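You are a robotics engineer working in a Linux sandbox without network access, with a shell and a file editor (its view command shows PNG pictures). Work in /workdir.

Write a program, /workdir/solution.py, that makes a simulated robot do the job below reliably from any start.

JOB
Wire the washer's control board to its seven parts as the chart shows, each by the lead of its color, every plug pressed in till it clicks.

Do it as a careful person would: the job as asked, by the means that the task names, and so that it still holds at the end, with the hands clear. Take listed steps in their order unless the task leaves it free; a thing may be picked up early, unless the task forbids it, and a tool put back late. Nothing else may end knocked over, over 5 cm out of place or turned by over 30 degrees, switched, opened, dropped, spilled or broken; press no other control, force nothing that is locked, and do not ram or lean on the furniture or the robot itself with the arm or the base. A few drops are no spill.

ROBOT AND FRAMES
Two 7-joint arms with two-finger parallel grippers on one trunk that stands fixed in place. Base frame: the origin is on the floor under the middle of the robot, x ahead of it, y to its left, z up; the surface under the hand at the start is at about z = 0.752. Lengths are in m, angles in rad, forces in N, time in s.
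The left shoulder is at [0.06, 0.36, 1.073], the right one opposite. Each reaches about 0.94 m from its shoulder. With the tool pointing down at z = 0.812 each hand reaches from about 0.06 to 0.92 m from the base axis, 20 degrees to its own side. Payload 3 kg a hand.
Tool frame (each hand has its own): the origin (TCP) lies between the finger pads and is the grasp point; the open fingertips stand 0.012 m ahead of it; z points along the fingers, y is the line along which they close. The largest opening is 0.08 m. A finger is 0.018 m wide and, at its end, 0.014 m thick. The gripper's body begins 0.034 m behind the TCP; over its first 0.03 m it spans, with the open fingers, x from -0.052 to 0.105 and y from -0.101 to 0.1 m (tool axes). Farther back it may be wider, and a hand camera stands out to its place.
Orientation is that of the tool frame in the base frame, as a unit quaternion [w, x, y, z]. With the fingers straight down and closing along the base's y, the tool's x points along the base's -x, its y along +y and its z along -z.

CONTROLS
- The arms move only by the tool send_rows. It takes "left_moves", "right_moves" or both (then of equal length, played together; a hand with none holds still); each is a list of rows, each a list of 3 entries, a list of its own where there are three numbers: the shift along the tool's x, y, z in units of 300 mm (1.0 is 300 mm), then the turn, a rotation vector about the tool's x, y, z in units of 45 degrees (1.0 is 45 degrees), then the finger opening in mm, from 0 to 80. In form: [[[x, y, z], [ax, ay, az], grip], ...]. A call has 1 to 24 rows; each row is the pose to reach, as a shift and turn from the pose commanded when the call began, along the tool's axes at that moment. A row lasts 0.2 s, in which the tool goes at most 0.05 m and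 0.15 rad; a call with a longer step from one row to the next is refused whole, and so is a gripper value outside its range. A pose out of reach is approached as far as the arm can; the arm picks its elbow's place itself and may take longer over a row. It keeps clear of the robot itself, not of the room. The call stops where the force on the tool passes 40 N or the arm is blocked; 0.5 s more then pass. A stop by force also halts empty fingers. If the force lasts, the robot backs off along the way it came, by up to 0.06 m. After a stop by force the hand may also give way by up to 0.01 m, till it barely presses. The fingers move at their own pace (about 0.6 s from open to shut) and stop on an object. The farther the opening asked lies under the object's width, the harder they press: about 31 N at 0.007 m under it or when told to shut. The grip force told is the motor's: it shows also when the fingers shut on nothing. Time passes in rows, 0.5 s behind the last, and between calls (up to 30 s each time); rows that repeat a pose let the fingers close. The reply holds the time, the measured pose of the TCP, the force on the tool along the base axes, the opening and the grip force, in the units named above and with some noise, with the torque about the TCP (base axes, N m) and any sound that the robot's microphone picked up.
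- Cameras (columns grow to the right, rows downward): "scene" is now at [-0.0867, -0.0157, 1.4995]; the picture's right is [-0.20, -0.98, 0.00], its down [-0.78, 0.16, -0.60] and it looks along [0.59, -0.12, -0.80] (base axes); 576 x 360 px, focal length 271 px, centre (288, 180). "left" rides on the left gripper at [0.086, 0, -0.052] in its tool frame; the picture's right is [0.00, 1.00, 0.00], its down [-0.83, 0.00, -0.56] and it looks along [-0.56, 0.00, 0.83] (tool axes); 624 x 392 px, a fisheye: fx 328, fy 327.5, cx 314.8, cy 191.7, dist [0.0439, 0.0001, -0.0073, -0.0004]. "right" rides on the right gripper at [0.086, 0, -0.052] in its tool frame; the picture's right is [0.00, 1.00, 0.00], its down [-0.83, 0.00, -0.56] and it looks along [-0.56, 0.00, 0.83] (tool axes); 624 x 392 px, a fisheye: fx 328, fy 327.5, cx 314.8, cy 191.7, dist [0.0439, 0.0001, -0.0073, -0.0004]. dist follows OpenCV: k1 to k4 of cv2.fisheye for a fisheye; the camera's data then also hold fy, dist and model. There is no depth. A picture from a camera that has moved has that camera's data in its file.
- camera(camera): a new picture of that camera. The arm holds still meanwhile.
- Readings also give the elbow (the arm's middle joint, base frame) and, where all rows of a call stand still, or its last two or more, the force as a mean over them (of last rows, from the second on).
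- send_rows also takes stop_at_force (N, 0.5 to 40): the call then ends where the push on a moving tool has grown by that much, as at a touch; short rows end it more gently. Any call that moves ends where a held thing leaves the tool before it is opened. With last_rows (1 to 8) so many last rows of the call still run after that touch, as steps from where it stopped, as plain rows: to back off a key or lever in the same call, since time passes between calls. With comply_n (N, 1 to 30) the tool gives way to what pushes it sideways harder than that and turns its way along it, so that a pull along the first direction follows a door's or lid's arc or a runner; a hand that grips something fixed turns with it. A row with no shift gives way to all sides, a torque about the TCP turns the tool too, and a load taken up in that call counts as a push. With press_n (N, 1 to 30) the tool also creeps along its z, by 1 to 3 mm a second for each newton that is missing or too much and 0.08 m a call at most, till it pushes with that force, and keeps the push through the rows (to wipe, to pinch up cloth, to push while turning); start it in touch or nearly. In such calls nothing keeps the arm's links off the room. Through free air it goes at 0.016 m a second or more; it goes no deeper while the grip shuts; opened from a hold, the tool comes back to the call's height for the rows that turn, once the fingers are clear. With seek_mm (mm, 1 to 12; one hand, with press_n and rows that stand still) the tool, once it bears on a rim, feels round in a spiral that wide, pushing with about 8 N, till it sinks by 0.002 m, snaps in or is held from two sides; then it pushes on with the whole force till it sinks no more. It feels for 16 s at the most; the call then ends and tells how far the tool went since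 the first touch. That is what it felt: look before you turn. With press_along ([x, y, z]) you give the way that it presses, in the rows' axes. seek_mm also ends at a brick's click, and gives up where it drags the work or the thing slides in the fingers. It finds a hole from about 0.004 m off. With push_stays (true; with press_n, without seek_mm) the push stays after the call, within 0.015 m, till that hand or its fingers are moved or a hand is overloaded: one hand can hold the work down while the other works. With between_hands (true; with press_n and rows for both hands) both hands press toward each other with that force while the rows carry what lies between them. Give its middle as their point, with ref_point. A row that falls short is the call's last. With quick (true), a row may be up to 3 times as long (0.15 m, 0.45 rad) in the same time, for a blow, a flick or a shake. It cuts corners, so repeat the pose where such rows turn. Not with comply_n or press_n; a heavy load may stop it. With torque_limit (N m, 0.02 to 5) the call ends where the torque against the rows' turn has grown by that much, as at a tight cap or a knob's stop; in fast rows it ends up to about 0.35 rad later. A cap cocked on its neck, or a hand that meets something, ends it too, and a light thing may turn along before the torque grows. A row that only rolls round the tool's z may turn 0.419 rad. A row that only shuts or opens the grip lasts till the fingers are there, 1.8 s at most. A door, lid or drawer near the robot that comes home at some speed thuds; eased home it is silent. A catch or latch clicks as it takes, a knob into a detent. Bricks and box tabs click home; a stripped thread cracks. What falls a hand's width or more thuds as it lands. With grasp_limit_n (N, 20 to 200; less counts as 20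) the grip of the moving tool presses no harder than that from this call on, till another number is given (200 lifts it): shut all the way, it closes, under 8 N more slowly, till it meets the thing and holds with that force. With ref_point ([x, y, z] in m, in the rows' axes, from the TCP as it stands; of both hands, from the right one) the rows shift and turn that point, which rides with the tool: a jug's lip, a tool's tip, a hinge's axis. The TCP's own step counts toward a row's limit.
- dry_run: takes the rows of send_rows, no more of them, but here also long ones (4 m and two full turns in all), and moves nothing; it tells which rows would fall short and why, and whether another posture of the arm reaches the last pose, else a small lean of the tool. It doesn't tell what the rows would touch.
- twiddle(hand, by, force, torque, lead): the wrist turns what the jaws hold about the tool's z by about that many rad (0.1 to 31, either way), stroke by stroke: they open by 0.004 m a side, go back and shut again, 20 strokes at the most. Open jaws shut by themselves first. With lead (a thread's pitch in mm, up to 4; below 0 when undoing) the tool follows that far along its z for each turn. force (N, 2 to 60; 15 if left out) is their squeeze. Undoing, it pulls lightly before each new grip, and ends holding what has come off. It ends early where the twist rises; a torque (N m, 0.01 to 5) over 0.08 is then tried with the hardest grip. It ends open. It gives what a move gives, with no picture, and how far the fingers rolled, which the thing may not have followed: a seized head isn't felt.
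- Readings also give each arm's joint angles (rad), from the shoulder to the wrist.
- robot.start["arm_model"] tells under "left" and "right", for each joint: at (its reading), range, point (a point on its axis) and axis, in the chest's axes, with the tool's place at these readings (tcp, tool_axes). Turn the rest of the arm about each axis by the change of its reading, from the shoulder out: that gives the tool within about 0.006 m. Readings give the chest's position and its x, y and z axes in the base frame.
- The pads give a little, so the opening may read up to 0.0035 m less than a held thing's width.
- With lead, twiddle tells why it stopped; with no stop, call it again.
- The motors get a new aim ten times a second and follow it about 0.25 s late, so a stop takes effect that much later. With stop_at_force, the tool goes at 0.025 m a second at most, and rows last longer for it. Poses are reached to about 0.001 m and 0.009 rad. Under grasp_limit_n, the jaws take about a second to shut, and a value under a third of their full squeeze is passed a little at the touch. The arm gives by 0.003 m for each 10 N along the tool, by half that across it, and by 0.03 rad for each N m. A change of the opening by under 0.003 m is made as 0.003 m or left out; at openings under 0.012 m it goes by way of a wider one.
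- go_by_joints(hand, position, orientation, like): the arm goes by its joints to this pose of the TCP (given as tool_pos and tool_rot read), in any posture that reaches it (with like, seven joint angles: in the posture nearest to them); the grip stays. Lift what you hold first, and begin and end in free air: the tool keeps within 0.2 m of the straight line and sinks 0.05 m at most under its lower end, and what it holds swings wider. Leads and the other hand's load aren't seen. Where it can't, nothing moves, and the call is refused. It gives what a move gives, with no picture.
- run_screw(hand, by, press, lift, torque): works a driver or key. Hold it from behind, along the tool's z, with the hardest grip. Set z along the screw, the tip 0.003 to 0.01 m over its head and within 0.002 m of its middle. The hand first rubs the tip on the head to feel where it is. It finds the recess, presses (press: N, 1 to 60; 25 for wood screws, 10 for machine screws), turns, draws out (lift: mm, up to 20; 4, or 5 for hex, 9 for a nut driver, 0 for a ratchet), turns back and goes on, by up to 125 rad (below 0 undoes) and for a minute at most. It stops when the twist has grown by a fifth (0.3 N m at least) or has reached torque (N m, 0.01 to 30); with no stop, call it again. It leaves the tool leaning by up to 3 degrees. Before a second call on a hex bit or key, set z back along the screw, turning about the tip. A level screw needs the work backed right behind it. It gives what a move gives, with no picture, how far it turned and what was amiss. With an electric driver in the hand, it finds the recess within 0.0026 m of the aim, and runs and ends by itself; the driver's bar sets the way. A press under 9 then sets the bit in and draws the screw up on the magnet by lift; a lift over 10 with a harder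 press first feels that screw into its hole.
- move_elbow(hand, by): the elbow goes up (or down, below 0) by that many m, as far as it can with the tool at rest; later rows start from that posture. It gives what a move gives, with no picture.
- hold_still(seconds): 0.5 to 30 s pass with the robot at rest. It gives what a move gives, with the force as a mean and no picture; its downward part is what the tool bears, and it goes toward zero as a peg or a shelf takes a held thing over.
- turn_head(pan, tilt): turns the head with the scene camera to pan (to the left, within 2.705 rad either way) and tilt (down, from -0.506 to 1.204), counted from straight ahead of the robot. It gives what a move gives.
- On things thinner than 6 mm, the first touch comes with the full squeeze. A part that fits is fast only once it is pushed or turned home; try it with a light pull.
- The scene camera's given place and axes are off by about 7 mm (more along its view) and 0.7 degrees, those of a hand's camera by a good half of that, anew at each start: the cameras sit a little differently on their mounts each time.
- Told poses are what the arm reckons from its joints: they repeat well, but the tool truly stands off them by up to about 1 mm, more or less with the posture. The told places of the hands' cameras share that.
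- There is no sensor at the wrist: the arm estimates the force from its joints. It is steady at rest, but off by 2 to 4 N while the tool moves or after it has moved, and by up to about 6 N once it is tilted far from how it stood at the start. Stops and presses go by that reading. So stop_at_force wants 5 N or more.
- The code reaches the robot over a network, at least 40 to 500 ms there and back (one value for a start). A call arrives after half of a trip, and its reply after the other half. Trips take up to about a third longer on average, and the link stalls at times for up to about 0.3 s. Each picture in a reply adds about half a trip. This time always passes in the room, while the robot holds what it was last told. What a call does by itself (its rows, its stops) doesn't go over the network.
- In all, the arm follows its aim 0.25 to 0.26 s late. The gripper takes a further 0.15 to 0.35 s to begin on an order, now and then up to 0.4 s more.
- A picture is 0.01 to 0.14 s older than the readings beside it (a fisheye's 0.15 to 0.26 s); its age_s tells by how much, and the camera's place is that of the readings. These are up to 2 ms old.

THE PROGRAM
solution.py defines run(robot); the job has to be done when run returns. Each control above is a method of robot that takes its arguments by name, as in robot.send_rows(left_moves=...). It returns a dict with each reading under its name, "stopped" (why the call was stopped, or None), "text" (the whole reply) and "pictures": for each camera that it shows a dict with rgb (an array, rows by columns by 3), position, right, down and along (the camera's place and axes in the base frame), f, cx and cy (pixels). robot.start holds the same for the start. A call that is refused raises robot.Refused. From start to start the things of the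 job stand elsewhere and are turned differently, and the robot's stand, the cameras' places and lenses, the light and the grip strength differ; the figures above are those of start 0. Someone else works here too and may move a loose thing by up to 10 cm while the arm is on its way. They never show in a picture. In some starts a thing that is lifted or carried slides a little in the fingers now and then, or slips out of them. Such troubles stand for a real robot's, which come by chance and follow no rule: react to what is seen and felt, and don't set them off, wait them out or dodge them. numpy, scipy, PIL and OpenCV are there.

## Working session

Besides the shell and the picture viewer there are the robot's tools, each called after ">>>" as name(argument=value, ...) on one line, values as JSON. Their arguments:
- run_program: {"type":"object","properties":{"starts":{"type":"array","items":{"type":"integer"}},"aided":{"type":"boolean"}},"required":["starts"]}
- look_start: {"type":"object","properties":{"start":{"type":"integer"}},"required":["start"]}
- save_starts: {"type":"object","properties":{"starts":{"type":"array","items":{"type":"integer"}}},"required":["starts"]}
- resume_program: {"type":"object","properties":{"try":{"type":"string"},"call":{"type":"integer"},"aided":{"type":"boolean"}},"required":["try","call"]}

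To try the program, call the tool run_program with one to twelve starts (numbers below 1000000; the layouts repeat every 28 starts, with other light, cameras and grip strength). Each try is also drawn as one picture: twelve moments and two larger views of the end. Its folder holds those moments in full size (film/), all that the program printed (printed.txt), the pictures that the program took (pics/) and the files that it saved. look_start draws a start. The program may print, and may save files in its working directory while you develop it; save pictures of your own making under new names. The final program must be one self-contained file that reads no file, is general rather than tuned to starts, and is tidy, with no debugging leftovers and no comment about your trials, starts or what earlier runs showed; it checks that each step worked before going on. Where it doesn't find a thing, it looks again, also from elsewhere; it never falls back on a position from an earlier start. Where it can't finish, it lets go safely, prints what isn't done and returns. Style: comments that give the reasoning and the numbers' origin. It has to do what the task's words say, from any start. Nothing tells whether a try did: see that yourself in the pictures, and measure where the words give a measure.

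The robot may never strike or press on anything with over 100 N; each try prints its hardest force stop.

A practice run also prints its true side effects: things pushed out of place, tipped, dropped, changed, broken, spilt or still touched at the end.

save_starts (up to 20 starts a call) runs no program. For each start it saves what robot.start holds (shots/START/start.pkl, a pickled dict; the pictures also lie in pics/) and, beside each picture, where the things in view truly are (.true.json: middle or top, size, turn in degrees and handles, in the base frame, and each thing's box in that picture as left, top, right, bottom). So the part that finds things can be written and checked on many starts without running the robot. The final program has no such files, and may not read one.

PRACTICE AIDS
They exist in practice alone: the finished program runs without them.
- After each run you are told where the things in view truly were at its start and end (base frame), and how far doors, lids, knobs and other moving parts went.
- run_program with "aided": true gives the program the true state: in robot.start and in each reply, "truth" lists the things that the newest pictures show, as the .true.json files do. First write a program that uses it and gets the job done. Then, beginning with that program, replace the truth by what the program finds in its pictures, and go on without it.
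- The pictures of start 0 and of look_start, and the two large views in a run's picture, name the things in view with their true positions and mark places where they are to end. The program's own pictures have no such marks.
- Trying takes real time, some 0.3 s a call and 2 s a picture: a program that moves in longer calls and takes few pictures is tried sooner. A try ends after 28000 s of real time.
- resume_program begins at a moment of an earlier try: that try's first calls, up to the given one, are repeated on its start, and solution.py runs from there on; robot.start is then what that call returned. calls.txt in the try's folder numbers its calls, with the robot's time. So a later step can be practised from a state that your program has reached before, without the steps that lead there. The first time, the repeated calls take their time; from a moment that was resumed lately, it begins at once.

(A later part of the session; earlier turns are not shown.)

```bash
cd /workdir && cat src/64_hands.py src/66_plugging.py src/68_order.py
```

```text
    # ------------------------------------------------------------------------ between the hands

    def high_place(self, hand):
        """Where this hand's plug is worked on while the other end hangs free. Both arms reach
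        every pose that is needed within these bounds."""
        x, y, _ = self.panel.origin
        return np.array([np.clip(x + 0.03, 0.48, 0.58), np.clip(y + SIDE[hand] * 0.24, -0.27, 0.27), 1.26])

    def straighten(self, hand, colour, tip):
        """Takes the plug anew from behind, while the other hand holds its nose at tip."""
        rig, vise, side = self.rig, OTHER[hand], SIDE[hand]
        # The vise's fingertips stay 4 mm off the body, twice what the pictures may be off.
        plug = Pose(tip + side * (NOSE_LENGTH + 0.002) * Y, attitude(side * 90, -90))
        level = Pose(tip, attitude(-side * 90, -90))
        upright, back = spun(level, -side * rad(90) * Z), -side * Y
        rig.grip[vise] = 34
        rig.move(0.035, **{hand: [hand_for(plug, self.held[hand])], vise: [upright.shifted(0.2 * back)]})
        try:
            rig.move(**{vise: [upright.shifted(0.045 * back)]})
            # The plug may have slid in the fingers, so both cameras look how it sits now.
            tool, views = rig.pose(hand), [(p, likeness(p, colour)) for p in [rig.look(camera) for camera in HANDS]]
            _, _, self.held[hand] = fit_plug(views, lambda values: tool @ gripped(values), self.held[hand],
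                                             np.array([0.004, 0.004, 0.2]), trust=0.01)
            rig.move(0.015, **{hand: [hand_for(plug, self.held[hand])], vise: [upright.shifted(0.02 * back)]})
            rig.move(0.015, **{vise: [upright]})
            rig.set_grip(vise, 0)
            if not NOSE_NARROW - 0.002 < rig.width(vise) < BODY - 0.0015:       # the pads give about 1 mm
                raise Trouble("the nose was missed")
            rig.set_grip(hand, 32)
            # The width tells how the nose is rolled; its wide side has to end up along the tool's x.
            jaws = upright if rig.width(vise) > (NOSE_WIDE + NOSE_NARROW) / 2 - 0.001 else level
            rig.move(**{hand: [hand_for(plug, in_hand(0))], vise: [jaws]})
            self.held[hand] = in_hand(0)
            if not self.shut_on_body(hand):
                raise Trouble("the plug was missed in the vise")
            self.straight.add(hand)
        finally:
            rig.set_grip(hand, 0)
            rig.set_grip(vise, 34)
            off_nose = rig.pose(vise).shifted(0.02 * back)
            rig.move(**{vise: [off_nose, upright.shifted(0.045 * back), upright.shifted(0.16 * back)]})

    def grasp_in_air(self, hand, plug):
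        """The handiest way to take a hanging plug, as (the pose before, the grasp, held)."""
        ways = []
        for slant in (52, 40):          # at more slant, the hand's camera would meet the vise
            for quarter in range(4):
                held, face = in_hand(slant, 0.003), spun(plug, quarter * rad(90) * Z)
                grasp = hand_for(face, held)
                x, _, z = grasp.axes[2]         # the way the cable rises, in the tool frame
                if (z > -0.2 or x < z) and self.has_room(grasp):       # it passes the hand's back
                    cost = apart(grasp, Pose(grasp.place, attitude(-SIDE[hand] * 70, 52)))[1] + (slant < 50) / 2
                    ways.append((cost, grasp.shifted(0.05 * face.axes[:, 0]), grasp, held))
        for _, before, grasp, held in sorted(ways, key=lambda way: way[0]):
            if self.rig.reaches(hand, [before, grasp]):
                return before, grasp, held
        raise Trouble("the hanging plug cannot be reached")

    def catch(self, hand, colour):
        """Takes the plug that hangs from the other hand. Their backs face each other, so the cable
        will run between them in a plain arch, without a twist."""
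        rig, other, side = self.rig, OTHER[hand], SIDE[hand]
        top = self.high_place(other)
        guess = top + [0, side * 0.02, -0.28]
        # A plug that was held before hangs askew from a kink; further tries turn it another way.
        facing = side * (90, 90, 20, -50, 150)[self.tries["catch", colour] % 5]
        self.tries["catch", colour] += 1
        rig.grip[hand] = 70
        # Down first, then round: the other way the cable would wind round a finger.
        closing = rig.pose(other).axes[:, 1]
        yaw = np.degrees(np.arctan2(-closing[0], closing[1]))
        wait = Pose(guess + [-0.03, side * 0.26, 0.1], attitude(-side * 50, 40))
        rig.move(0.035, **{other: [Pose(top, attitude(yaw, 0)), Pose(top, attitude(facing, 0))], hand: [wait, wait]})
        pictures = [rig.view(hand, guess, 0.2, -side * yaw, 45) for yaw in (50, 90)]
        views, span = [(p, likeness(p, colour)) for p in pictures], np.arange(-0.09, 0.091, 0.003)
        plug, score, values = loose_plug(views, guess + np.stack(np.meshgrid(span, span, span), -1).reshape(-1, 3))
        if score < 0.5:
            raise Trouble("no plug hangs there")
        if self.tries[colour] < 5 and any(hangs_from(plug, pictures, c) for c in self.loose_leads() if c != colour):
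            rig.park(hand)
            self.lay_down(other)        # it would fall between the sockets, where it is hard to get at
            raise Trouble("a second lead has come along")
        before = self.grasp_in_air(hand, plug)[0]
        rig.move(**{hand: [before.shifted(0.04 * unit(before.place - plug.place)), before]})
        picture = rig.look(hand)
        plug, _, _ = fit_plug(views + [(picture, likeness(picture, colour))], loose, values, LOOSE_SPREAD)
        before, grasp, held = self.grasp_in_air(hand, plug)
        rig.grip[hand] = 44
        rig.move(0.02, **{hand: [before, grasp]})
        if not self.shut_on_body(hand):
            rig.set_grip(hand, 44)
            rig.move(**{hand: [before]})
            raise Trouble("the hanging plug was missed")
        self.held[hand] = held

    def let_hang(self, hand):
        """Lowers this hand's plug till it nearly hangs from the other hand, and lets it go."""
        rig, other, side = self.rig, OTHER[hand], SIDE[hand]
        top, mine, theirs = self.high_place(other), attitude(-side * 90, 0), attitude(side * 90, 25)
        here, there = rig.pose(hand).place, rig.pose(other).place
        middle = np.r_[(here + there)[:2] / 2, 1.1]
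        # The hands part before they come level, or the lower one's body would meet the upper.
        for half in ([0, side * 0.09, (here - there)[2] / 4], [0, side * 0.09, 0]):
            rig.play({hand: rig.arms[hand].within_reach(Pose(middle + half, mine)),
                      other: rig.arms[other].within_reach(Pose(middle - half, theirs))}, 0.03)
        # A cable that is looped round a finger comes taut early; the plug is then let go there.
        rig.play({hand: Pose(top + [0, side * 0.14, -0.2], mine), other: Pose(top, theirs)}, 0.01, stop_at_force=10)
        self.release(hand, 50)
        rig.move(**{hand: [rig.pose(hand).shifted([0, side * 0.14, 0.04])]})

    # ------------------------------------------------------------------------ plugging in

    def socket_of(self, hand, colour):
        """The part goes to the arm on its side, since the other may not reach it."""
        board, part = self.wiring[colour]
        return part if SIDE[hand] * (self.panel.sockets[part, 1] + 1e-6) > 0 else board

    def home(self, hand, socket):
        """The tool's pose with a straight plug seated. The cable leaves at the hand's back and keeps
        that bend, so the back is turned to the other row: then no cable falls over a socket."""
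        poses = [hand_for(Pose(self.panel.sockets[socket], attitude(self.panel.yaw + yaw, 0)), in_hand(0))
                 for yaw in (0, 180)]
        return poses[socket >= 7 and self.clears_chart(poses[1])]

    def bring(self, hand, socket):
        """Carries a straight plug to over its socket."""
        rig, other, side = self.rig, OTHER[hand], SIDE[hand]
        home, now = self.home(hand, socket), rig.pose(hand)
        over, above = home.shifted(Z * 0.06), rig.arms[hand].within_reach(home.shifted(Z * 0.17))
        if apart(now, over)[0] < 0.06:
            return
        if other in self.held:
            # The other hand follows 0.18 m aside: the cable is 0.28 m long, and the hands need 0.13 m.
            wait = Pose(self.panel.world([0.075, SOCKETS[socket, 1] - side * 0.18, 0.18]), attitude(side * 90, 25))
            beside = Pose([now.place[0], now.place[1] - side * 0.18, 1.02], wait.axes)
            rig.move(0.035, **{hand: [Pose(np.r_[now.place[:2], 1.1], now.axes), above, over],
                               other: [beside, wait.shifted(Z * 0.08), wait]})
        else:
            rig.park(other)
            # Down first, then round, with the cable hanging clear of the fingers.
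            place = now.place + [0, -side * 0.03, -0.03]
            turning = [rig.arms[hand].within_reach(Pose(place, axes)) for axes in (attitude(side * 55, 0), home.axes)]
            rig.move(0.035, **{hand: turning + [above.shifted(Z * -0.05), over]})

    def press(self, hand, force, **options):
        """Presses down, and tells whether a plug clicked."""
        rows = {hand + "_moves": [[[0, 0, 0], [0, 0, 0], 0]] * 8}
        self.rig.call("send_rows", **rows, press_n=force, **options)
        return self.rig.heard("snap")

    def press_hard(self, hand):
        """The arm bends aside under load and jams the nose, so here the hand gives way sideways."""
        clicked = self.press(hand, 30, comply_n=2)
        self.press(hand, 1, comply_n=2)
        return clicked

    def withdraw(self, hand):
        """Lets a seated plug go; the fingers open just enough to pass it, as its neighbours stand close."""
        self.release(hand, 26)
        now = self.rig.pose(hand)
        self.rig.move(0.02, **{hand: [now.shifted(Z * 0.05), self.rig.arms[hand].within_reach(now.shifted(Z * 0.14))]})

    def insert(self, hand, colour):
        """Presses this hand's straight plug into its socket till it clicks, and lets it go."""
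        rig, socket = self.rig, self.socket_of(hand, colour)
        home = self.home(hand, socket)
        self.bring(hand, socket)
        self.tries[socket] += 1
        rig.move(0.02, **{hand: [home.shifted(Z * (NOSE_LENGTH + 0.02))]})
        if self.tries[socket] % 2 == 0:
            # A cable may lie across the hole: the nose comes down 10 mm beside it and sweeps it off.
            aside = self.panel.axes @ [0.01 if socket >= 7 else -0.01, 0.01 if self.tries[socket] % 4 else -0.01, 0]
            rig.move(**{hand: [rig.pose(hand).shifted(aside)]})
            rig.feel(hand, home.shifted(aside + Z * (NOSE_LENGTH - 0.004)), 6)
            mouth = Pose(np.r_[home.place[:2], rig.pose(hand).place[2] + 0.002], home.axes)
            rig.move(0.005, **{hand: [mouth.shifted(aside), mouth.shifted(-0.4 * aside), mouth]})
        left = rig.feel(hand, home, 6, enough=NOSE_LENGTH)
        if self.has_lost_plug(hand):
            rig.play({hand: rig.pose(hand).shifted(Z * 0.06)}, 0.01)
            raise Trouble("the plug slipped out on the way")
        # Push fits take up to 25 N. Where the nose is held up over the mouth, something lies there.
        clicked = left < NOSE_LENGTH + 0.004 and self.press(hand, 27, seek_mm=4)
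        if not clicked and rig.pose(hand).place[2] - home.place[2] < NOSE_LENGTH - 0.003:
            clicked = self.press_hard(hand)
        if not clicked:
            rig.play({hand: rig.pose(hand).shifted(Z * 0.03)}, 0.01)
            if self.tries[socket] % 2 == 0:         # it may have slid in the fingers: back to the vise
                self.straight.discard(hand)
            raise Trouble("the plug did not click")
        self.seated.add(socket)
        self.withdraw(hand)

    def grip_seated(self, hand, socket):
        """Grips the plug in a socket from above, and tells whether there was one."""
        rig, grasp = self.rig, self.home(hand, socket)
        rig.park(*HANDS)
        rig.grip[hand] = 28
        rig.move(**{hand: [rig.arms[hand].within_reach(grasp.shifted(Z * 0.2)), grasp.shifted(Z * 0.05)]})
        if rig.feel(hand, grasp, 10) > 0.004:
            raise Trouble("something lies in the fingers' way")
        if self.shut_on_body(hand):
            return True
        self.withdraw(hand)
        return False

    def unplug(self, hand, colour):
        """Draws a lead out again whose other end got loose: hanging, that end can be caught."""
        rig, socket = self.rig, self.socket_of(hand, colour)
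        if not self.grip_seated(hand, socket):
            self.inspect()
            raise Trouble("the seated plug was missed")
        popped, grasp = rig.popped, rig.pose(hand)
        rig.play({hand: grasp.shifted(Z * 0.025)}, 0.004)
        rig.popped = popped         # this one was meant
        if rig.pose(hand).place[2] - grasp.place[2] < NOSE_LENGTH:
            self.withdraw(hand)
            self.doubtful.add(socket)
            raise Trouble("the plug does not come out")
        self.held[hand] = in_hand(0)
        self.seated.discard(socket)
        rig.move(0.02, **{hand: [rig.arms[hand].within_reach(grasp.shifted(Z * 0.38))]})

    def inspect(self):
        """Looks whether the plugs that clicked are still in their sockets, and feels for those in
        doubt, pressing them once more."""
        rig, pictures = self.rig, []
        if rig.popped:
            self.doubtful, rig.popped = set(self.seated), False
        for hand in HANDS:
            rig.park(OTHER[hand])
            rig.grip[hand] = 80
            pictures.append(rig.view(hand, self.panel.world([0.11, SIDE[hand] * 0.06, 0.05]), 0.3, self.panel.yaw, -15))
        for colour in COLOURS:
            for hand in HANDS:
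                socket = self.socket_of(hand, colour)
                plug = Pose(self.panel.sockets[[socket]], [attitude(self.panel.yaw, 0)])
                # Cables across a plug may hide two thirds of its outline; an empty socket has none.
                seen = max(outline_score([(p, likeness(p, colour))], plug, 0.003)[0] for p in pictures) > 0.22
                if socket in self.seated and (socket in self.doubtful or not seen):
                    self.doubtful.add(socket)
                    with suppress(Trouble):
                        if self.grip_seated(hand, socket):
                            self.press_hard(hand)
                            self.withdraw(hand)
                        else:
                            self.seated.discard(socket)
                        self.doubtful.discard(socket)
        rig.park(*HANDS)

    # ------------------------------------------------------------------------ the order of work

    def advance(self, colour):
        """Does the next step on this lead, whatever became of the last; False when there is none."""
        rig = self.rig
        for hand in list(self.held):
            if self.has_lost_plug(hand):
                self.slips += 1
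                self.release(hand, 40)
        holders = list(self.held)
        seated = [hand for hand in HANDS if self.socket_of(hand, colour) in self.seated]
        if not holders:
            if len(seated) != 1:
                return False
            self.unplug(seated[0], colour)
            return True
        hand, side = holders[0], SIDE[holders[0]]
        if hand in self.straight and (seated or len(holders) == 2):
            self.insert(hand, colour)
        elif len(holders) == 2:
            self.let_hang(hand)
        elif seated:
            # 0.22 m over the seated plug, the cable is still slack and the hands clear the panel.
            _, v, height = SOCKETS[self.socket_of(seated[0], colour)]
            tip = self.panel.world([0.075, v - side * 0.03, height + 0.22])
            holder = Pose(tip + side * 0.03 * Y, attitude(side * 90, -38))
            tip += rig.arms[hand].within_reach(holder).place - holder.place
            if rig.pose(hand).axes[1, 2] * side > -0.4:         # not yet facing the other hand
                rig.move(**{OTHER[hand]: [Pose(tip + [-0.02, -side * 0.25, 0.04], attitude(0, 0))]})
                halfway = rig.arms[hand].within_reach(Pose(tip + [0, side * 0.06, -0.02], attitude(0, 0)))
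                rig.move(0.035, **{hand: [halfway]})
            self.straighten(hand, colour, tip)
        elif hand in self.straight or self.held[hand] is None:
            self.catch(OTHER[hand], colour)
        else:
            self.straighten(hand, colour, self.high_place(hand))
        return True

    def step_back(self, colour):
        """Gives up one grip, so that the lead gets into a simpler state."""
        rig, hand = self.rig, next(iter(self.held))
        if len(self.held) == 2:
            self.let_hang(hand)
        elif self.seated & set(self.wiring[colour]):
            # The seated end ties the lead to the panel, so the plug is set down between the rows.
            over = Pose(self.panel.world([0.075, SOCKETS[list(self.wiring[colour]), 1].mean(), 0.2]), attitude(0, 0))
            rig.park(OTHER[hand])
            rig.play({hand: rig.arms[hand].within_reach(over)})
            rig.feel(hand, rig.pose(hand).shifted(-0.11 * Z), 8)
            self.release(hand, 40)
        else:
            self.lay_down(hand)

    def wire(self, colour):
        """Works on a lead till both its ends are seated or neither is held, and empties the hands."""
        troubles = 0
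        for _ in range(40):         # a lead takes five steps if all goes well
            try:
                if troubles >= 5 and self.held:
                    troubles = 0
                    self.step_back(colour)
                elif self.must_stop() or not self.advance(colour):
                    break
            except Trouble:
                troubles += 1
                self.setbacks += 1
                # Parking restores an arm's posture, but a hand that the cable ties has to stay.
                tied = len(self.held) == 2 or self.seated & set(self.wiring[colour])
                if troubles % 2 == 0:
                    self.rig.park(*[hand for hand in HANDS if not (tied and hand in self.held)])
        for _ in range(4):
            if self.held:
                with suppress(Trouble):
                    self.step_back(colour)
        for hand in list(self.held):
            self.release(hand, 40)
        self.rig.park(*HANDS)

    def must_stop(self):
        """After four times the three minutes that each lead needs, or where the room is narrower than reckoned."""
        return self.rig.reading["time"] > 5000 or self.rig.bumps > 8

    def open_leads(self):
        return [colour for colour in COLOURS if not self.seated >= set(self.wiring[colour])]

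    def loose_leads(self):
        return [colour for colour in COLOURS if not self.seated & set(self.wiring[colour])]

    def retrieve(self, colour, hands, anywhere):
        """Lets the hands try to fetch a lead that is still loose, till one has done it."""
        for hand in hands:
            for _ in range(3):
                try:
                    if colour not in self.loose_leads() or self.must_stop() or self.fetch(hand, colour, anywhere):
                        return
                    break
                except Trouble:
                    self.setbacks += 1
                finally:
                    self.rig.park(hand)

    def wire_side(self, hand, u, v):
        """Wires the leads that this hand finds round (u, v)."""
        for _ in range(16):
            if not self.loose_leads() or self.must_stop():
                break
            plan = self.plan_grasp(hand, self.lying_near(hand, u, v))
            if not plan:
                break
            colour = plan[0]
            try:
                self.pick(hand, *plan)
            except Trouble:
                self.setbacks += 1
            if self.held:
                self.wire(colour)
                self.retrieve(colour, (hand, OTHER[hand]), anywhere=False)
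            elif self.tries[colour] % 5 == 0:       # its plugs lie badly: laid out anew, they may lie better
                self.rig.park(hand)
                self.retrieve(colour, [hand], anywhere=True)
            self.rig.park(hand)
        self.rig.park(hand)

    def wire_all(self):
        """The leads lie to both sides of the panel; later rounds look from nearer and farther too."""
        for u, v in ((0.08, 0.33), (0.0, 0.2), (0.15, 0.45)) * 2:
            for hand in HANDS:
                self.wire_side(hand, u, SIDE[hand] * v)
            self.inspect()
            for colour in self.open_leads():
                self.wire(colour)
                self.retrieve(colour, self.random.permutation(HANDS).tolist(), anywhere=True)
            if self.must_stop() or not (self.open_leads() or self.doubtful):
                return


def run(robot):
    job = Job(robot)
    try:
        job.survey()
        job.wire_all()
    except Trouble as trouble:
        print("Stopped:", trouble)
    if job.wiring is None:
        print("Not done: no lead is plugged in.")
    elif job.open_leads():
        print("Not done: these leads are not plugged in at both ends:", ", ".join(job.open_leads()))
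    elif job.doubtful:
        print("Not sure that every plug still sits fast.")
    else:
        print("All seven leads are plugged in.")
    print(f"Steps that failed on the way: {job.setbacks}. Plugs that slipped from the fingers: {job.slips}. "
          f"Touches of an arm on the room: {job.rig.bumps}.")
```

```bash
cd /workdir && cat dev/debug.py dev/e21.py; for s in 12 14 24 25; do echo == $s; wc -l runs/038_start$s/log.txt; cat runs/038_start$s/printed.txt | tail -30; done
```

```text
# ---- debug hooks (development builds only)
import time as _time, pickle as _pickle
_log=open('log.txt','w'); _T=[0.0]; _N=[0]; _fits=[]; _K={'left':0,'right':0}
np.set_printoptions(precision=4,suppress=True,linewidth=200)
def note(*a): print(f'{_T[0]:6.1f} #{_N[0]}',*a,file=_log,flush=True)
_call=Rig.call
def _c(self,control,**k):
    try: r=_call(self,control,**k)
    except Trouble as t: note('   REFUSED',t); raise
    _T[0]=r['time']; _N[0]+=1
    f={h:np.round(r[h+'_wrist_force']) for h in HANDS}
    low=min(r[h+'_elbow'][2] for h in HANDS)
    if low<0.9: note('   ELBOW',r['left_elbow'],r['right_elbow'])
    if 'leant' in r['text']: note('   LEANT',control,r['text'][r['text'].index('leant')-40:][:200])
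    if control=='go_by_joints':
        h=k['hand']; note('   swing',h,'off',np.round(1000*np.linalg.norm(np.array(r[h+'_tool_pos'])-k['position']),1),'dq',np.round(np.abs(np.array(r[h+'_joint angles'])-k['like']).max(),2),r['stopped'])
    elif r['stopped'] or r.get('heard') or control!='send_rows' or 'press_n' in k or max(np.linalg.norm(v) for v in f.values())>12:
        note('  ',control,[x[0] for x in k if x[-5:]=='moves'],'stopped:',str(r['stopped']).split('; the commanded')[0].replace('the force on the tool changed by as much as was asked','TOUCH').replace('it sank and bears again, or is held from two sides','SANK'),'heard:',r.get('heard'),f['left'],f['right'],[l for l in r['text'].split('\n') if not l.startswith(('left_','right_','chest','head','time','heard','stopped','left joint','right joint'))])
    return r
Rig.call=_c
_look=Rig.look; _reach=Rig.reaches
_pics=[]
def _l(self,hand):
    import sys
    p=_look(self,hand); _N[0]+=1; _K[hand]+=1; p.name=f'{hand}{_K[hand]}'; p.cal=(self.mount[hand],self.white[hand])
    f=sys._getframe(1)
    while f.f_code.co_name in('view','look_down','<listcomp>'): f=f.f_back
    _pics.append((p.name,f.f_code.co_name,_C[0],_N[0],p.cal,{h:(self.pose(h).place,self.pose(h).axes) for h in HANDS})); _pickle.dump(_pics,open('pics.pkl','wb'))
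    return p
Rig.look=_l
_sg=Rig.set_grip
def _s(self,hand,o):
    _sg(self,hand,o)
    if o==0: note('   shut',hand,round(self.width(hand)*1000,1))
Rig.set_grip=_s
_fit=fit_plug
def fit_plug(views,poses,start,spread,*a,**k):
    P,sc,v=_fit(views,poses,start,spread,*a,**k)
    import sys; who=sys._getframe(1).f_code.co_name
    if who=='<genexpr>': who=sys._getframe(2).f_code.co_name
    if who not in('lying_plugs','<listcomp>','loose_plug'):
        note('   fit',who,[getattr(w[0],'name','') for w in views],round(sc,2),'start',np.round(start,4),'->',np.round(v,4))
        _fits.append(dict(who=who,views=[(w[0].name,w[0].cal) for w in views],place=P.place,axes=P.axes,score=sc,values=v,start=start,colour=_C[0]))
        _pickle.dump(_fits,open('fits.pkl','wb'))
    return P,sc,v
_C=[None]
def _wrap(name):
    f=getattr(Job,name)
    def g(self,*a,**k):
        note(name,*[x for x in a if isinstance(x,(str,int,np.ndarray))])
        for x in a:
            if isinstance(x,str) and x in COLOURS: _C[0]=x
        try: return f(self,*a,**k)
        except Trouble as t: note(' TROUBLE in',name,':',t); raise
    setattr(Job,name,g)
for _n in ('survey','take','pick','let_hang','lay_down','step_back','draw_aside','straighten','catch','insert','unplug','wire','inspect','fetch','grip_seated'):
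    if hasattr(Job,_n): _wrap(_n)
_cal=calibrate
def calibrate(*a):
    r=_cal(*a); note('calibrate',r and r[0].values); return r
_play=Rig.play
def _p(self,paths,*a,**k):
    r=_play(self,paths,*a,**k)
    if r:
        for h in paths: note('   play',h,'miss',np.round((self.pose(h).place-paths[h].place)*1000,1),np.round(turn_vector(self.pose(h).axes@paths[h].axes.T),3),*([] if 'as was asked' in r else [self.reading[h+'_wrist_force'],self.reading[h+'_joint angles'],r[:60]]))
    return r
Rig.play=_p
_la=Job.lying_near
def _la2(self,*a):
    r=_la(self,*a); note('lying',a[:3],[(round(float(c),2),n,np.round(v,3).tolist()) for c,n,v in r]); return r
Job.lying_near=_la2

_pg=Job.plan_grasp
def _pg2(self,*a):
    n=_N[0]; r=_pg(self,*a); note('plan',r and (r[0],r[1],r[3]),'dry runs',_N[0]-n); return r
Job.plan_grasp=_pg2
_fp=find_panel
def find_panel(p):
    r=_fp(p); note('holes',round(float(r[1]),1)); return r
_sv=Job.survey
def _sv2(self):
    _sv(self); _pickle.dump(dict(panel=self.panel.values,chart=self.chart.values,wiring=self.wiring,mount=self.rig.mount,white=self.rig.white),open('survey.pkl','wb'))
Job.survey=_sv2
_lp=loose_plug
def loose_plug(views,places):
    P,sc,v=_lp(views,places); note('   fit loose',[getattr(w[0],'name','') for w in views],round(sc,2),np.round(v,4)); return P,sc,v
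_call2=Rig.call; _Q=[]
def _c2(self,control,**k):
    import sys
    q0={h:self.reading[h+'_joint angles'] for h in HANDS}; p0={h:(self.pose(h).place,self.pose(h).axes) for h in HANDS}
    r=_call2(self,control,**k)
    f=sys._getframe(1); names=[]
    while f: names.append(f.f_code.co_name); f=f.f_back
    _Q.append(dict(n=_N[0],control=control,k=k,q0=q0,p0=p0,q1={h:r[h+'_joint angles'] for h in HANDS},elbow={h:r[h+'_elbow'] for h in HANDS},stopped=r['stopped'],who=[n for n in names if n[0]!='_' and n!='g'][:5],text=r['text'] if control!='send_rows' or 'short' in r['text'] else ''))
    if len(_Q)%50==0: _pickle.dump(_Q,open('calls.pkl','wb'))
    return r
Rig.call=_c2

_br=Job.bring
def _br2(self,hand,socket):
    _br(self,hand,socket)
    if self.tries[socket]: self.rig.look(hand)
Job.bring=_br2
_run=run
def run(robot):
    _run(robot)
    _pickle.dump(_Q,open('calls.pkl','wb'))
    for c in ('scene',): robot.camera(camera=c)

_gc=Job.grasp_cable
def _gc2(self,hand,colour,cable,others):
    w=_gc(self,hand,colour,cable,others); g=w and w[0]; note('   cable',len(cable),len(others),g and (self.panel.local(g.place),g.axes[:,1],g.axes[:,2],w[1])); return w
Job.grasp_cable=_gc2

_TAB={0: [0.6699, 0.1774, 1.0125], 1: [0.5025, 0.2275, 1.0096], 2: [0.5864, 0.1933, 1.0524], 3: [0.5534, 0.2035, 0.998], 4: [0.5049, 0.2651, 1.0249], 5: [0.6024, 0.3126, 1.0661], 6: [0.5369, 0.2601, 1.0352], 7: [0.5157, 0.2584, 1.1011], 8: [0.4827, 0.2228, 1.0861], 9: [0.5388, 0.1846, 1.012], 10: [0.5534, 0.2111, 1.0848], 11: [0.6128, 0.1491, 1.0061], 12: [0.5219, 0.1051, 1.0113], 13: [0.5843, 0.1532, 1.0352], 14: [0.5532, 0.121, 1.0114], 15: [0.5085, 0.2321, 1.0637], 16: [0.5105, 0.1399, 1.0444], 17: [0.6114, 0.1301, 1.0717], 18: [0.5412, 0.1013, 1.0158], 19: [0.561, 0.1914, 1.0089], 20: [0.622, 0.2334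, 1.0141], 21: [0.5059, 0.1783, 1.0567], 22: [0.5351, 0.129, 1.0047], 23: [0.6291, 0.2434, 1.0633], 24: [0.4086, 0.0349, 1.0676], 25: [0.5487, 0.3018, 1.0814], 26: [0.602, 0.2638, 1.0991], 27: [0.5459, 0.1085, 1.0056]}
# twin experiment: each lead's plugs are first pushed together, then the program has to get it; after the pick it is laid away
_pick=Job.pick; _seen=set(); _done=set()
def _pk(self,hand,colour,values,hold,held):
    rig=self.rig
    if colour not in _seen:
        _seen.add(colour)
        ends=[v for c,n,v in _LAST[0] if n==colour and not np.allclose(v,values)]
        if ends:
            self.take(hand,colour,values,hold)
            d=np.r_[ends[0][:2]-values[:2],0]; d=d-unit(d)*.0165; P=rig.pose(hand)
            rig.move(.01,**{hand:[P.shifted(d+.002*Z)]}); rig.set_grip(hand,19); rig.move(.02,**{hand:[P.shifted(d+.05*Z)]})
            # the finger has shoved the twin on: squeeze both together
            rig.set_grip(hand,75); c=P.shifted(d+unit(d)*.014)
            rig.move(**{hand:[c.shifted(.04*Z)]}); rig.feel(hand,c.shifted(.002*Z),8); rig.set_grip(hand,34); rig.set_grip(hand,50); rig.move(.02,**{hand:[c.shifted(.08*Z)]})
            note('TWINNED',colour); raise Trouble('twinned')
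    _pick(self,hand,colour,values,hold,held)
    note('GOT',colour,self.tries[colour])
_LAST=[None]; _ln=Job.lying_near
def _ln2(self,*a):
    _LAST[0]=_ln(self,*a); return _LAST[0]
Job.lying_near=_ln2
# fetch experiment: every lead is fetched by its cable; pictures after the release
def _fetch_test(robot):
    j=Job(robot); rig=j.rig; j.survey()
    ld=Job.lay_down
    def l(self,hand):
        note('WIDTH',rig.width(hand)); robot.camera(camera='scene'); ld(self,hand); robot.camera(camera='scene'); rig.look(hand); note('LAID',_K[hand])
    Job.lay_down=l
    for hand,cs in (('right',('black','purple','red')),('left',('blue','orange','yellow','green'))):
        robot.turn_head(pan=SIDE[hand]*.55,tilt=.8)
        for c in cs+cs[:2]: j.retrieve(c,[hand],True)

def _twin_test(robot,hand):
    Job.pick=_pk; j=Job(robot); j.survey(); j.wire_side(hand,.08,SIDE[hand]*.33); j.wire_side(hand,.0,SIDE[hand]*.2); print(j.open_leads(),j.setbacks)
def _gap_test(robot,hand,colour):
    sv=Job.survey; ld=Job.lay_down
    def gap(self,hand):
        rig,side=self.rig,SIDE[hand]
        path=[Pose(self.panel.world([.075,side*v,h]),attitude(0,0)) for v,h in ((.3,.42),(-.06,.42),(-.06,.2),(0,.13),(.06,.09))]
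        rig.move(.02,**{hand:path}); self.release(hand,36); rig.move(**{hand:[path[-1].shifted(.12*Z)]}); robot.camera(camera='scene'); note('GAP')
        Job.lay_down=ld
    def s(self):
        sv(self); Job.lay_down=gap; self.retrieve(colour,[hand],True); Job.lay_down=ld
    Job.survey=s; _run2(robot)
_run2=run

def _scatter_test(robot):
    seen=set(); dice=np.random.default_rng(int(robot.start['pictures']['scene']['rgb'].sum()))
    def pk(self,hand,colour,*a):
        _pick(self,hand,colour,*a); note('GOT',colour,self.tries[colour])
        if colour not in seen:
            seen.add(colour); rig=self.rig; u=dice.uniform(0,.13); side=SIDE[hand]
            path=[Pose(self.panel.world([u,side*v,h]),attitude(dice.uniform(-60,60),0)) for v,h in ((.31,.45),(.33,.2))]
            rig.move(.025,**{hand:path}); self.release(hand,40); note('SCATTERED'); raise Trouble('scattered')
    Job.pick=pk; _run2(robot)
def _unwind_test(robot):
    j=Job(robot); rig=j.rig; j.survey()
    for h in HANDS:
      for q,q2 in (([0.14,-0.07,0.03,2.53,-2.7,-0.35,1.67],[0.14,-0.1,0.03,2.42,-2.6,-0.65,2.2]),([0.3,0.3,-0.05,2.6,-2.7,0.6,0],[0.3,0.3,-0.05,2.6,-2.95,0.6,0])):
        fk=lambda x:rig.arms[h].links(np.array(x)[None])[0].first()
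        for x in np.linspace(rig.posture(h),q,6)[1:]: rig.set_posture(h,fk(x),x)
        P=rig.pose(h); rig.call('send_rows',**{h+'_moves':[row_to(P,fk(x),40) for x in np.linspace(rig.posture(h),q2,10)[1:]]})
        note('STUCK',h,rig.posture(h)); rig.park(h); note('PARKED',h,rig.posture(h),rig.pose(h).place)
def run(robot):
    k=min(_TAB,key=lambda k:np.linalg.norm(np.subtract(_TAB[k],robot.start['left_tool_pos']))); note('layout',k)
    if k==25: _unwind_test(robot)
    elif k in(15,16,19): _fetch_test(robot)
    else: _scatter_test(robot)
== 12
398 runs/038_start12/log.txt
Not done: these leads are not plugged in at both ends: black
Steps that failed on the way: 9. Plugs that slipped from the fingers: 0. Touches of an arm on the room: 0.
== 14
648 runs/038_start14/log.txt
All seven leads are plugged in.
Steps that failed on the way: 24. Plugs that slipped from the fingers: 0. Touches of an arm on the room: 0.
== 24
617 runs/038_start24/log.txt
All seven leads are plugged in.
Steps that failed on the way: 13. Plugs that slipped from the fingers: 0. Touches of an arm on the room: 5.
== 25
53 runs/038_start25/log.txt
```

```bash
cd /workdir && grep -E 'STUCK|PARKED|LEANT' runs/038_start25/log.txt; echo; grep -n -B6 -A2 LEANT runs/038_start24/log.txt | cut -c1-260 | head -90
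```

```text
  81.0 #56 STUCK left [ 0.068 -0.099  0.093  2.459 -2.592 -0.572  2.04 ]
  89.0 #59 PARKED left [-0.096 -0.585 -0.15   2.501 -0.089  1.218 -0.192] [0.42   0.4597 1.1203]
  98.8 #65 STUCK left [-0.656  0.433  0.777  2.627 -2.85   0.688 -0.428]
 117.1 #72 PARKED left [-0.098 -0.583 -0.148  2.499 -0.091  1.22  -0.185] [0.4202 0.4604 1.1202]
 126.7 #78 STUCK right [ 0.084 -0.096  0.077  2.457 -2.592 -0.572  2.049]
 134.7 #81 PARKED right [-0.094 -0.585 -0.154  2.501 -0.087  1.222 -0.192] [ 0.4197 -0.46    1.1198]
 144.6 #87 STUCK right [-0.672  0.436  0.787  2.627 -2.852  0.684 -0.435]
 160.9 #94 PARKED right [-0.096 -0.585 -0.15   2.501 -0.086  1.218 -0.194] [ 0.42   -0.4596  1.12  ]

324-1224.8 #711 draw_aside right
325-1230.0 #714    send_rows ['r'] stopped: stopped in row 12 (right hand): TOUCH heard: None [ 2. -3.  0.] [ 0.  0. -0.] []
326-1230.0 #714    play right miss [1.1 0.3 8.7] [0.004 0.    0.   ]
327-1231.4 #715    send_rows ['r'] stopped: stopped in row 4 (right hand): TOUCH heard: None [ 2. -3.  0.] [0. 1. 1.] []
328-1231.4 #715    play right miss [ 0.2 -0.   8.7] [0.004 0.    0.   ]
329-1232.5 #716    shut right 15.3
330:1233.7 #717    LEANT send_rows z of: [2.967, -3.491]
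331-the right forearm leant on something, up to 18 N
332-chest position: [-0.0002, 0.0001, 1.0728]
333-chest axes: [[1.0, 0.0, 0.0], [0.0, 1.0, 0.0], [0.0, 0.0, 1.0]]
334-head pan, tilt: [-0.175
335-1233.7 #717    send_rows ['r'] stopped: stopped in row 3 (right hand): the arm was blocked heard: None [ 2. -3.  0.] [-1.  1. -0.] ['the right forearm leant on something, up to 18 N', 'stops so far: 1']
336-1233.7 #717    play right miss [-16.5  14.8  -2.9] [0. 0. 0.] [-0.7, 1.2, -0.4] [-0.141, 1.068, -0.054, 1.19, -0.138, 1.669, -0.51] stopped in row 3 (right hand): the arm was blocked; the comm
337:1234.8 #718    LEANT send_rows z of: [2.967, -3.316]
338-the right forearm leant on something, up to 18 N
339-chest position: [-0.0002, 0.0001, 1.0728]
340-chest axes: [[1.0, 0.0, 0.0], [0.0, 1.0, 0.0], [0.0, 0.0, 1.0]]
341-head pan, tilt: [-0.175
342-1234.8 #718    send_rows ['r'] stopped: stopped in row 3 (right hand): the arm was blocked heard: None [ 2. -3.  0.] [ 0.  1. -1.] ['the right forearm leant on something, up to 18 N', 'stops so far: 2']
343-1234.8 #718    play right miss [-13.8  12.8  -2.3] [0. 0. 0.] [0.0, 0.6, -1.2] [-0.143, 1.08, -0.054, 1.168, -0.138, 1.681, -0.513] stopped in row 3 (right hand): the arm was blocked; the comm
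344:1236.0 #719    LEANT send_rows z of: [2.967, -3.316]
345-the right forearm leant on something, up to 15 N
346-chest position: [-0.0002, 0.0001, 1.0728]
347-chest axes: [[1.0, 0.0, 0.0], [0.0, 1.0, 0.0], [0.0, 0.0, 1.0]]
348-head pan, tilt: [-0.175
349-1236.0 #719    send_rows ['r'] stopped: stopped in row 3 (right hand): the arm was blocked heard: None [ 2. -3.  0.] [ 0. -0. -1.] ['the right forearm leant on something, up to 15 N', 'stops so far: 3']
350-1236.0 #719    play right miss [-9.7  9.7 -1. ] [0. 0. 0.] [0.0, -0.1, -1.4] [-0.147, 1.098, -0.056, 1.131, -0.14, 1.7, -0.518] stopped in row 3 (right hand): the arm was blocked; the comm
351:1237.1 #720    LEANT send_rows z of: [2.793, -3.316]
352-the right forearm leant on something, up to 15 N
353-chest position: [-0.0002, 0.0001, 1.0728]
354-chest axes: [[1.0, 0.0, 0.0], [0.0, 1.0, 0.0], [0.0, 0.0, 1.0]]
355-head pan, tilt: [-0.175
356-1237.1 #720    send_rows ['r'] stopped: stopped in row 3 (right hand): the arm was blocked heard: None [ 2. -3.  0.] [ 0. -0. -2.] ['the right forearm leant on something, up to 15 N', 'stops so far: 4']
357-1237.1 #720    play right miss [-5.3  6.1  0.5] [ 0.    -0.003 -0.   ] [0.0, -0.1, -1.8] [-0.15, 1.117, -0.058, 1.091, -0.14, 1.719, -0.525] stopped in row 3 (right hand): the arm was blocked; the comm
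358:1238.2 #721    LEANT send_rows z of: [2.793, -3.316]
359-the right forearm leant on something, up to 10 N
360-chest position: [-0.0002, 0.0001, 1.0728]
```

```bash
cd /workdir && grep -n -E 'TROUBLE|force on the tool|passed|SCATT' runs/038_start14/log.txt | cut -c1-220 | head -80; echo; grep -n -E 'black|cable' runs/038_start12/log.txt | cut -c1-220 | head -70
```

```text
16: 118.8 #72 SCATTERED
25: 167.9 #99 SCATTERED
36: 219.0 #128 SCATTERED
48: 271.4 #158 SCATTERED
188: 914.0 #506 SCATTERED
197: 958.4 #531 SCATTERED
203: 975.6 #544  TROUBLE in take : the plug is no longer where it was
204: 975.6 #544  TROUBLE in pick : the plug is no longer where it was
210: 994.9 #557  TROUBLE in take : the plug is no longer where it was
211: 994.9 #557  TROUBLE in pick : the plug is no longer where it was
227:1030.9 #581  TROUBLE in take : something lies in the fingers' way
228:1030.9 #581  TROUBLE in pick : something lies in the fingers' way
241:1077.5 #607 SCATTERED
364:1596.2 #890  TROUBLE in fetch : something lies in the fingers' way
372:1636.6 #911  TROUBLE in fetch : something lies in the fingers' way
428:1892.0 #1038  TROUBLE in insert : the plug did not click
437:1925.3 #1051  TROUBLE in insert : the plug did not click
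452:1989.8 #1085  TROUBLE in catch : the hanging plug cannot be reached
455:2002.0 #1091  TROUBLE in catch : the hanging plug cannot be reached
479:2120.3 #1146  TROUBLE in insert : the plug did not click
492:2177.9 #1168    send_rows ['r', 'l'] stopped: stopped in row 17 (right hand): the force on the tool passed its limit at 41 N (the readings are from after the stop) heard: None [-2. -1. -0.] [  1.   7. -15.] ['stops s
493:2177.9 #1168    play right miss [ 41.8  63.  -63.9] [-0.206 -2.453  1.217] [0.7, 7.2, -15.0] [-0.281, -0.29, 0.251, 2.126, 0.735, 1.433, -1.365] stopped in row 17 (right hand): the force on the tool passed
494:2177.9 #1168    play left miss [-34.4 291.3 -83.4] [ 0.923 -0.001  0.004] [-2.0, -0.7, -0.5] [-0.037, -0.546, 0.093, 2.417, 0.724, 1.311, -0.164] stopped in row 17 (right hand): the force on the tool passed
495:2177.9 #1168  TROUBLE in straighten : stopped in row 17 (right hand): the force on the tool passed its limit at 41 N (the readings are from after the stop); the commanded pose is now the measured one
497:2180.8 #1169    send_rows ['r', 'l'] stopped: stopped in row 9 (right hand): the force on the tool passed its limit at 40 N (the readings are from after the stop) heard: None [-2. -0. -0.] [  0.  10. -13.] ['stops so
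498:2180.8 #1169    play right miss [ 24.7  56.2 -58.5] [-0.379 -1.705  0.571] [0.5, 9.6, -13.3] [-0.33, -0.298, 0.187, 2.208, 0.988, 1.567, -0.586] stopped in row 9 (right hand): the force on the tool passed 
499:2180.8 #1169    play left miss [-22.9 196.9 -56.1] [ 0.624 -0.006  0.003] [-2.3, -0.2, -0.5] [0.096, -0.476, 0.113, 2.393, 1.066, 1.227, -0.195] stopped in row 9 (right hand): the force on the tool passed 
500:2180.8 #1169  TROUBLE in straighten : stopped in row 9 (right hand): the force on the tool passed its limit at 40 N (the readings are from after the stop); the commanded pose is now the measured one
502:2185.7 #1171    send_rows ['r'] stopped: stopped in row 5 (right hand): the force on the tool passed its limit at 45 N (the readings are from after the stop) heard: None [-3.  0. -2.] [  4.  12. -12.] ['stops so far:
503:2185.7 #1171    play right miss [ 45.1 144.9  27.8] [0.581 0.024 0.15 ] [4.4, 11.5, -12.4] [-0.384, -0.403, 0.206, 2.314, 0.634, 1.459, -0.504] stopped in row 5 (right hand): the force on the tool passed 
504:2187.1 #1172    swing right off 104.5 dq 0.41 stopped (right hand): the force on the tool passed its limit at 49 N (the readings are from after the stop); the commanded pose is now the measured one
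513:2197.7 #1181    send_rows ['r'] stopped: stopped in row 3 (right hand): the force on the tool passed its limit at 56 N (the readings are from after the stop) heard: None [-2. -0.  0.] [  2.  15. -10.] ['stops so far:
514:2197.7 #1181    play right miss [ 15.3  76.2 -33.3] [0.002 0.028 0.02 ] [2.0, 15.2, -10.3] [-0.023, -0.513, -0.037, 2.532, -0.021, 1.148, -0.065] stopped in row 3 (right hand): the force on the tool passed 
516:2200.1 #1182    send_rows ['r', 'l'] stopped: stopped in row 8 (right hand): the force on the tool passed its limit at 40 N (the readings are from after the stop) heard: None [-3. -1. -2.] [  3.  15. -14.] ['stops so
517:2200.1 #1182    play right miss [ -24.1  -30.5 -116.1] [-0.822 -0.833  0.454] [3.1, 15.4, -13.6] [-0.009, -0.436, -0.187, 2.379, 0.569, 1.403, 0.305] stopped in row 8 (right hand): the force on the tool passed 
518:2200.1 #1182    play left miss [-35.1 294.2 -83. ] [0.936 0.004 0.001] [-2.7, -0.6, -2.4] [-0.007, -0.545, 0.068, 2.414, 0.696, 1.309, -0.145] stopped in row 8 (right hand): the force on the tool passed 
519:2200.1 #1182  TROUBLE in straighten : stopped in row 8 (right hand): the force on the tool passed its limit at 40 N (the readings are from after the stop); the commanded pose is now the measured one
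521:2201.7 #1183    send_rows ['r', 'l'] stopped: stopped in row 5 (right hand): the force on the tool passed its limit at 40 N (the readings are from after the stop) heard: None [-2. -1. -2.] [  4.  17. -15.] ['stops so
522:2201.7 #1183    play right miss [-18.6  -9.7 -90.4] [-0.594 -0.58   0.227] [3.8, 17.2, -14.8] [-0.01, -0.398, -0.237, 2.358, 0.81, 1.52, 0.531] stopped in row 5 (right hand): the force on the tool passed 
523:2201.7 #1183    play left miss [-25.1 201.3 -57.5] [ 0.652  0.004 -0.007] [-2.4, -1.3, -1.7] [0.122, -0.48, 0.086, 2.389, 1.021, 1.232, -0.169] stopped in row 5 (right hand): the force on the tool passed 
524:2201.7 #1183  TROUBLE in straighten : stopped in row 5 (right hand): the force on the tool passed its limit at 40 N (the readings are from after the stop); the commanded pose is now the measured one
526:2205.8 #1185    send_rows ['r'] stopped: stopped in row 4 (right hand): the force on the tool passed its limit at 44 N (the readings are from after the stop) heard: None [-4. -1.  1.] [  4.  18. -17.] ['stops so far:
527:2205.8 #1185    play right miss [ 24.6 121.8  22.8] [ 0.657  0.293 -0.641] [4.5, 17.8, -17.2] [-0.017, -0.435, -0.209, 2.386, 0.592, 1.436, 0.311] stopped in row 4 (right hand): the force on the tool passed 
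528:2207.2 #1186    swing right off 91.6 dq 0.32 stopped (right hand): the force on the tool passed its limit at 48 N (the readings are from after the stop); the commanded pose is now the measured one
537:2217.4 #1195    send_rows ['r'] stopped: stopped in row 3 (right hand): the force on the tool passed its limit at 59 N (the readings are from after the stop) heard: None [-3.  0.  0.] [  4.  20. -13.] ['stops so far:
538:2217.4 #1195    play right miss [ 13.6  72.  -31.8] [0.014 0.03  0.014] [3.7, 19.5, -13.1] [-0.044, -0.518, -0.033, 2.534, -0.005, 1.155, -0.084] stopped in row 3 (right hand): the force on the tool passed 
540:2219.6 #1196    send_rows ['r', 'l'] stopped: stopped in row 8 (right hand): the force on the tool passed its limit at 40 N (the readings are from after the stop) heard: None [-3. -2.  0.] [  3.  18. -14.] ['stops so
541:2219.6 #1196    play right miss [ -28.5  -39.7 -121.8] [-0.875 -0.893  0.525] [3.2, 18.5, -14.5] [-0.031, -0.454, -0.159, 2.393, 0.51, 1.384, 0.244] stopped in row 8 (right hand): the force on the tool passed 
542:2219.6 #1196    play left miss [-37.5 314.  -88.3] [ 0.997 -0.001  0.001] [-3.1, -2.2, 0.1] [-0.003, -0.557, 0.038, 2.423, 0.618, 1.309, -0.145] stopped in row 8 (right hand): the force on the tool passed 
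543:2219.6 #1196  TROUBLE in straighten : stopped in row 8 (right hand): the force on the tool passed its limit at 40 N (the readings are from after the stop); the commanded pose is now the measured one
546:2221.1 #1197    send_rows ['r'] stopped: stopped in row 3 (right hand): the force on the tool passed its limit at 50 N (the readings are from after the stop) heard: None [-2. -1. -2.] [  4.  18. -16.] ['stops so far:
547:2221.1 #1197    play right miss [ 37.3  70.5 -99.3] [ 0.466  0.165 -0.438] [4.0, 17.9, -15.7] [-0.024, -0.494, -0.129, 2.405, 0.422, 1.374, 0.195] stopped in row 3 (right hand): the force on the tool passed 
548:2221.1 #1197  TROUBLE in lay_down : stopped in row 3 (right hand): the force on the tool passed its limit at 50 N (the readings are from after the stop); the commanded pose is now the measured one
549:2221.1 #1197  TROUBLE in step_back : stopped in row 3 (right hand): the force on the tool passed its limit at 50 N (the readings are from after the stop); the commanded pose is now the measured one
551:2222.7 #1198    send_rows ['r', 'l'] stopped: stopped in row 4 (right hand): the force on the tool passed its limit at 40 N (the readings are from after the stop) heard: None [-2. -3. -2.] [  4.  15. -17.] ['stops so
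552:2222.7 #1198    play right miss [-28.5 -15.8 -98.1] [-0.72  -0.732  0.35 ] [3.7, 14.6, -17.1] [-0.026, -0.445, -0.187, 2.374, 0.684, 1.471, 0.408] stopped in row 4 (right hand): the force on the tool passed 
553:2222.7 #1198    play left miss [-28.8 243.2 -69.3] [ 0.789 -0.001  0.001] [-2.5, -2.9, -2.0] [0.096, -0.515, 0.049, 2.405, 0.852, 1.253, -0.141] stopped in row 4 (right hand): the force on the tool passed 
554:2222.7 #1198  TROUBLE in straighten : stopped in row 4 (right hand): the force on the tool passed its limit at 40 N (the readings are from after the stop); the commanded pose is now the measured one

208:1125.8 #569 lying ('right', 0.08, -0.33) [(0.0, 'purple', [0.502, -0.387, 1.683]), (0.0, 'purple', [0.459, -0.391, 1.706]), (1.0, 'red', [0.587, -0.403, 2.125]), (1.0, 'red', [0.624, -0.385, 2.064]), (1.0, 'black', [
217:1171.2 #594 lying ('right', 0.08, -0.33) [(0.48, 'black', [0.716, -0.394, 1.018]), (1.0, 'red', [0.585, -0.403, 2.12]), (1.0, 'red', [0.624, -0.385, 2.067]), (1.5, 'black', [0.679, -0.373, 0.964]), (1.67, 'purple', [
218:1171.2 #594 plan ('black', array([ 0.7155, -0.3939,  1.0176]), array([0.006 , 0.0166, 0.7854])) dry runs 0
219:1171.2 #594 pick right black [ 0.7155 -0.3939  1.0176] [0.006  0.0166 0.7854]
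220:1171.2 #594 take right black [ 0.7155 -0.3939  1.0176]
223:1197.6 #606 GOT black 1
226:1219.9 #619 lying ('right', 0.08, -0.33) [(1.0, 'red', [0.585, -0.407, 1.826]), (1.63, 'purple', [0.645, -0.441, 2.554]), (2.4, 'purple', [0.701, -0.435, 1.393]), (3.5, 'red', [0.681, -0.439, 1.462]), (4.09, 'black',
235:1267.6 #644 lying ('right', 0.08, -0.33) [(0.1, 'red', [0.542, -0.381, 3.338]), (0.4, 'purple', [0.697, -0.44, 0.931]), (0.81, 'purple', [0.644, -0.443, 2.182]), (1.96, 'red', [0.638, -0.399, 4.231]), (1.99, 'black',
243:1299.6 #662 lying ('right', 0.08, -0.33) [(0.4, 'purple', [0.697, -0.44, 0.937]), (1.19, 'red', [0.544, -0.384, 3.415]), (1.34, 'purple', [0.645, -0.443, 2.192]), (3.82, 'red', [0.64, -0.399, 4.238]), (4.19, 'black',
323:1710.4 #859 wire black
324:1712.9 #861 fetch right black True
329:1732.4 #873    cable 230 4753 None
330:1744.0 #879    cable 0 0 None
331:1749.5 #881 fetch left black True
332:1764.3 #889    cable 536 8229 None
333:1776.1 #895    cable 0 0 None
339:1812.4 #913 wire black
340:1814.9 #915 fetch left black True
341:1829.8 #923    cable 518 7900 None
342:1841.7 #929    cable 0 0 None
344:1848.7 #932 fetch right black True
345:1863.2 #940    cable 57 4522 None
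346:1874.8 #946    cable 0 0 None
352:1911.5 #964 wire black
353:1914.0 #966 fetch left black True
354:1929.1 #974    cable 490 7927 None
355:1940.9 #980    cable 0 0 None
357:1947.8 #983 fetch right black True
358:1963.6 #991    cable 233 4625 None
359:1975.1 #997    cable 0 0 None
365:2012.8 #1015 wire black
366:2015.2 #1017 fetch left black True
367:2030.1 #1025    cable 445 7921 None
368:2042.1 #1031    cable 0 0 None
370:2049.2 #1034 fetch right black True
371:2063.6 #1042    cable 214 4460 None
372:2075.1 #1048    cable 0 0 None
378:2113.2 #1066 wire black
379:2115.7 #1068 fetch right black True
380:2130.6 #1076    cable 277 4156 None
381:2142.4 #1082    cable 0 0 None
382:2147.8 #1084 fetch left black True
383:2162.7 #1092    cable 538 7373 None
384:2174.4 #1098    cable 0 0 None
391:2212.3 #1117 wire black
392:2214.8 #1119 fetch left black True
393:2231.2 #1127    cable 433 7428 None
394:2242.7 #1133    cable 0 0 None
396:2249.6 #1136 fetch right black True
397:2263.9 #1144    cable 289 4449 None
398:2275.4 #1150    cable 0 0 None
```

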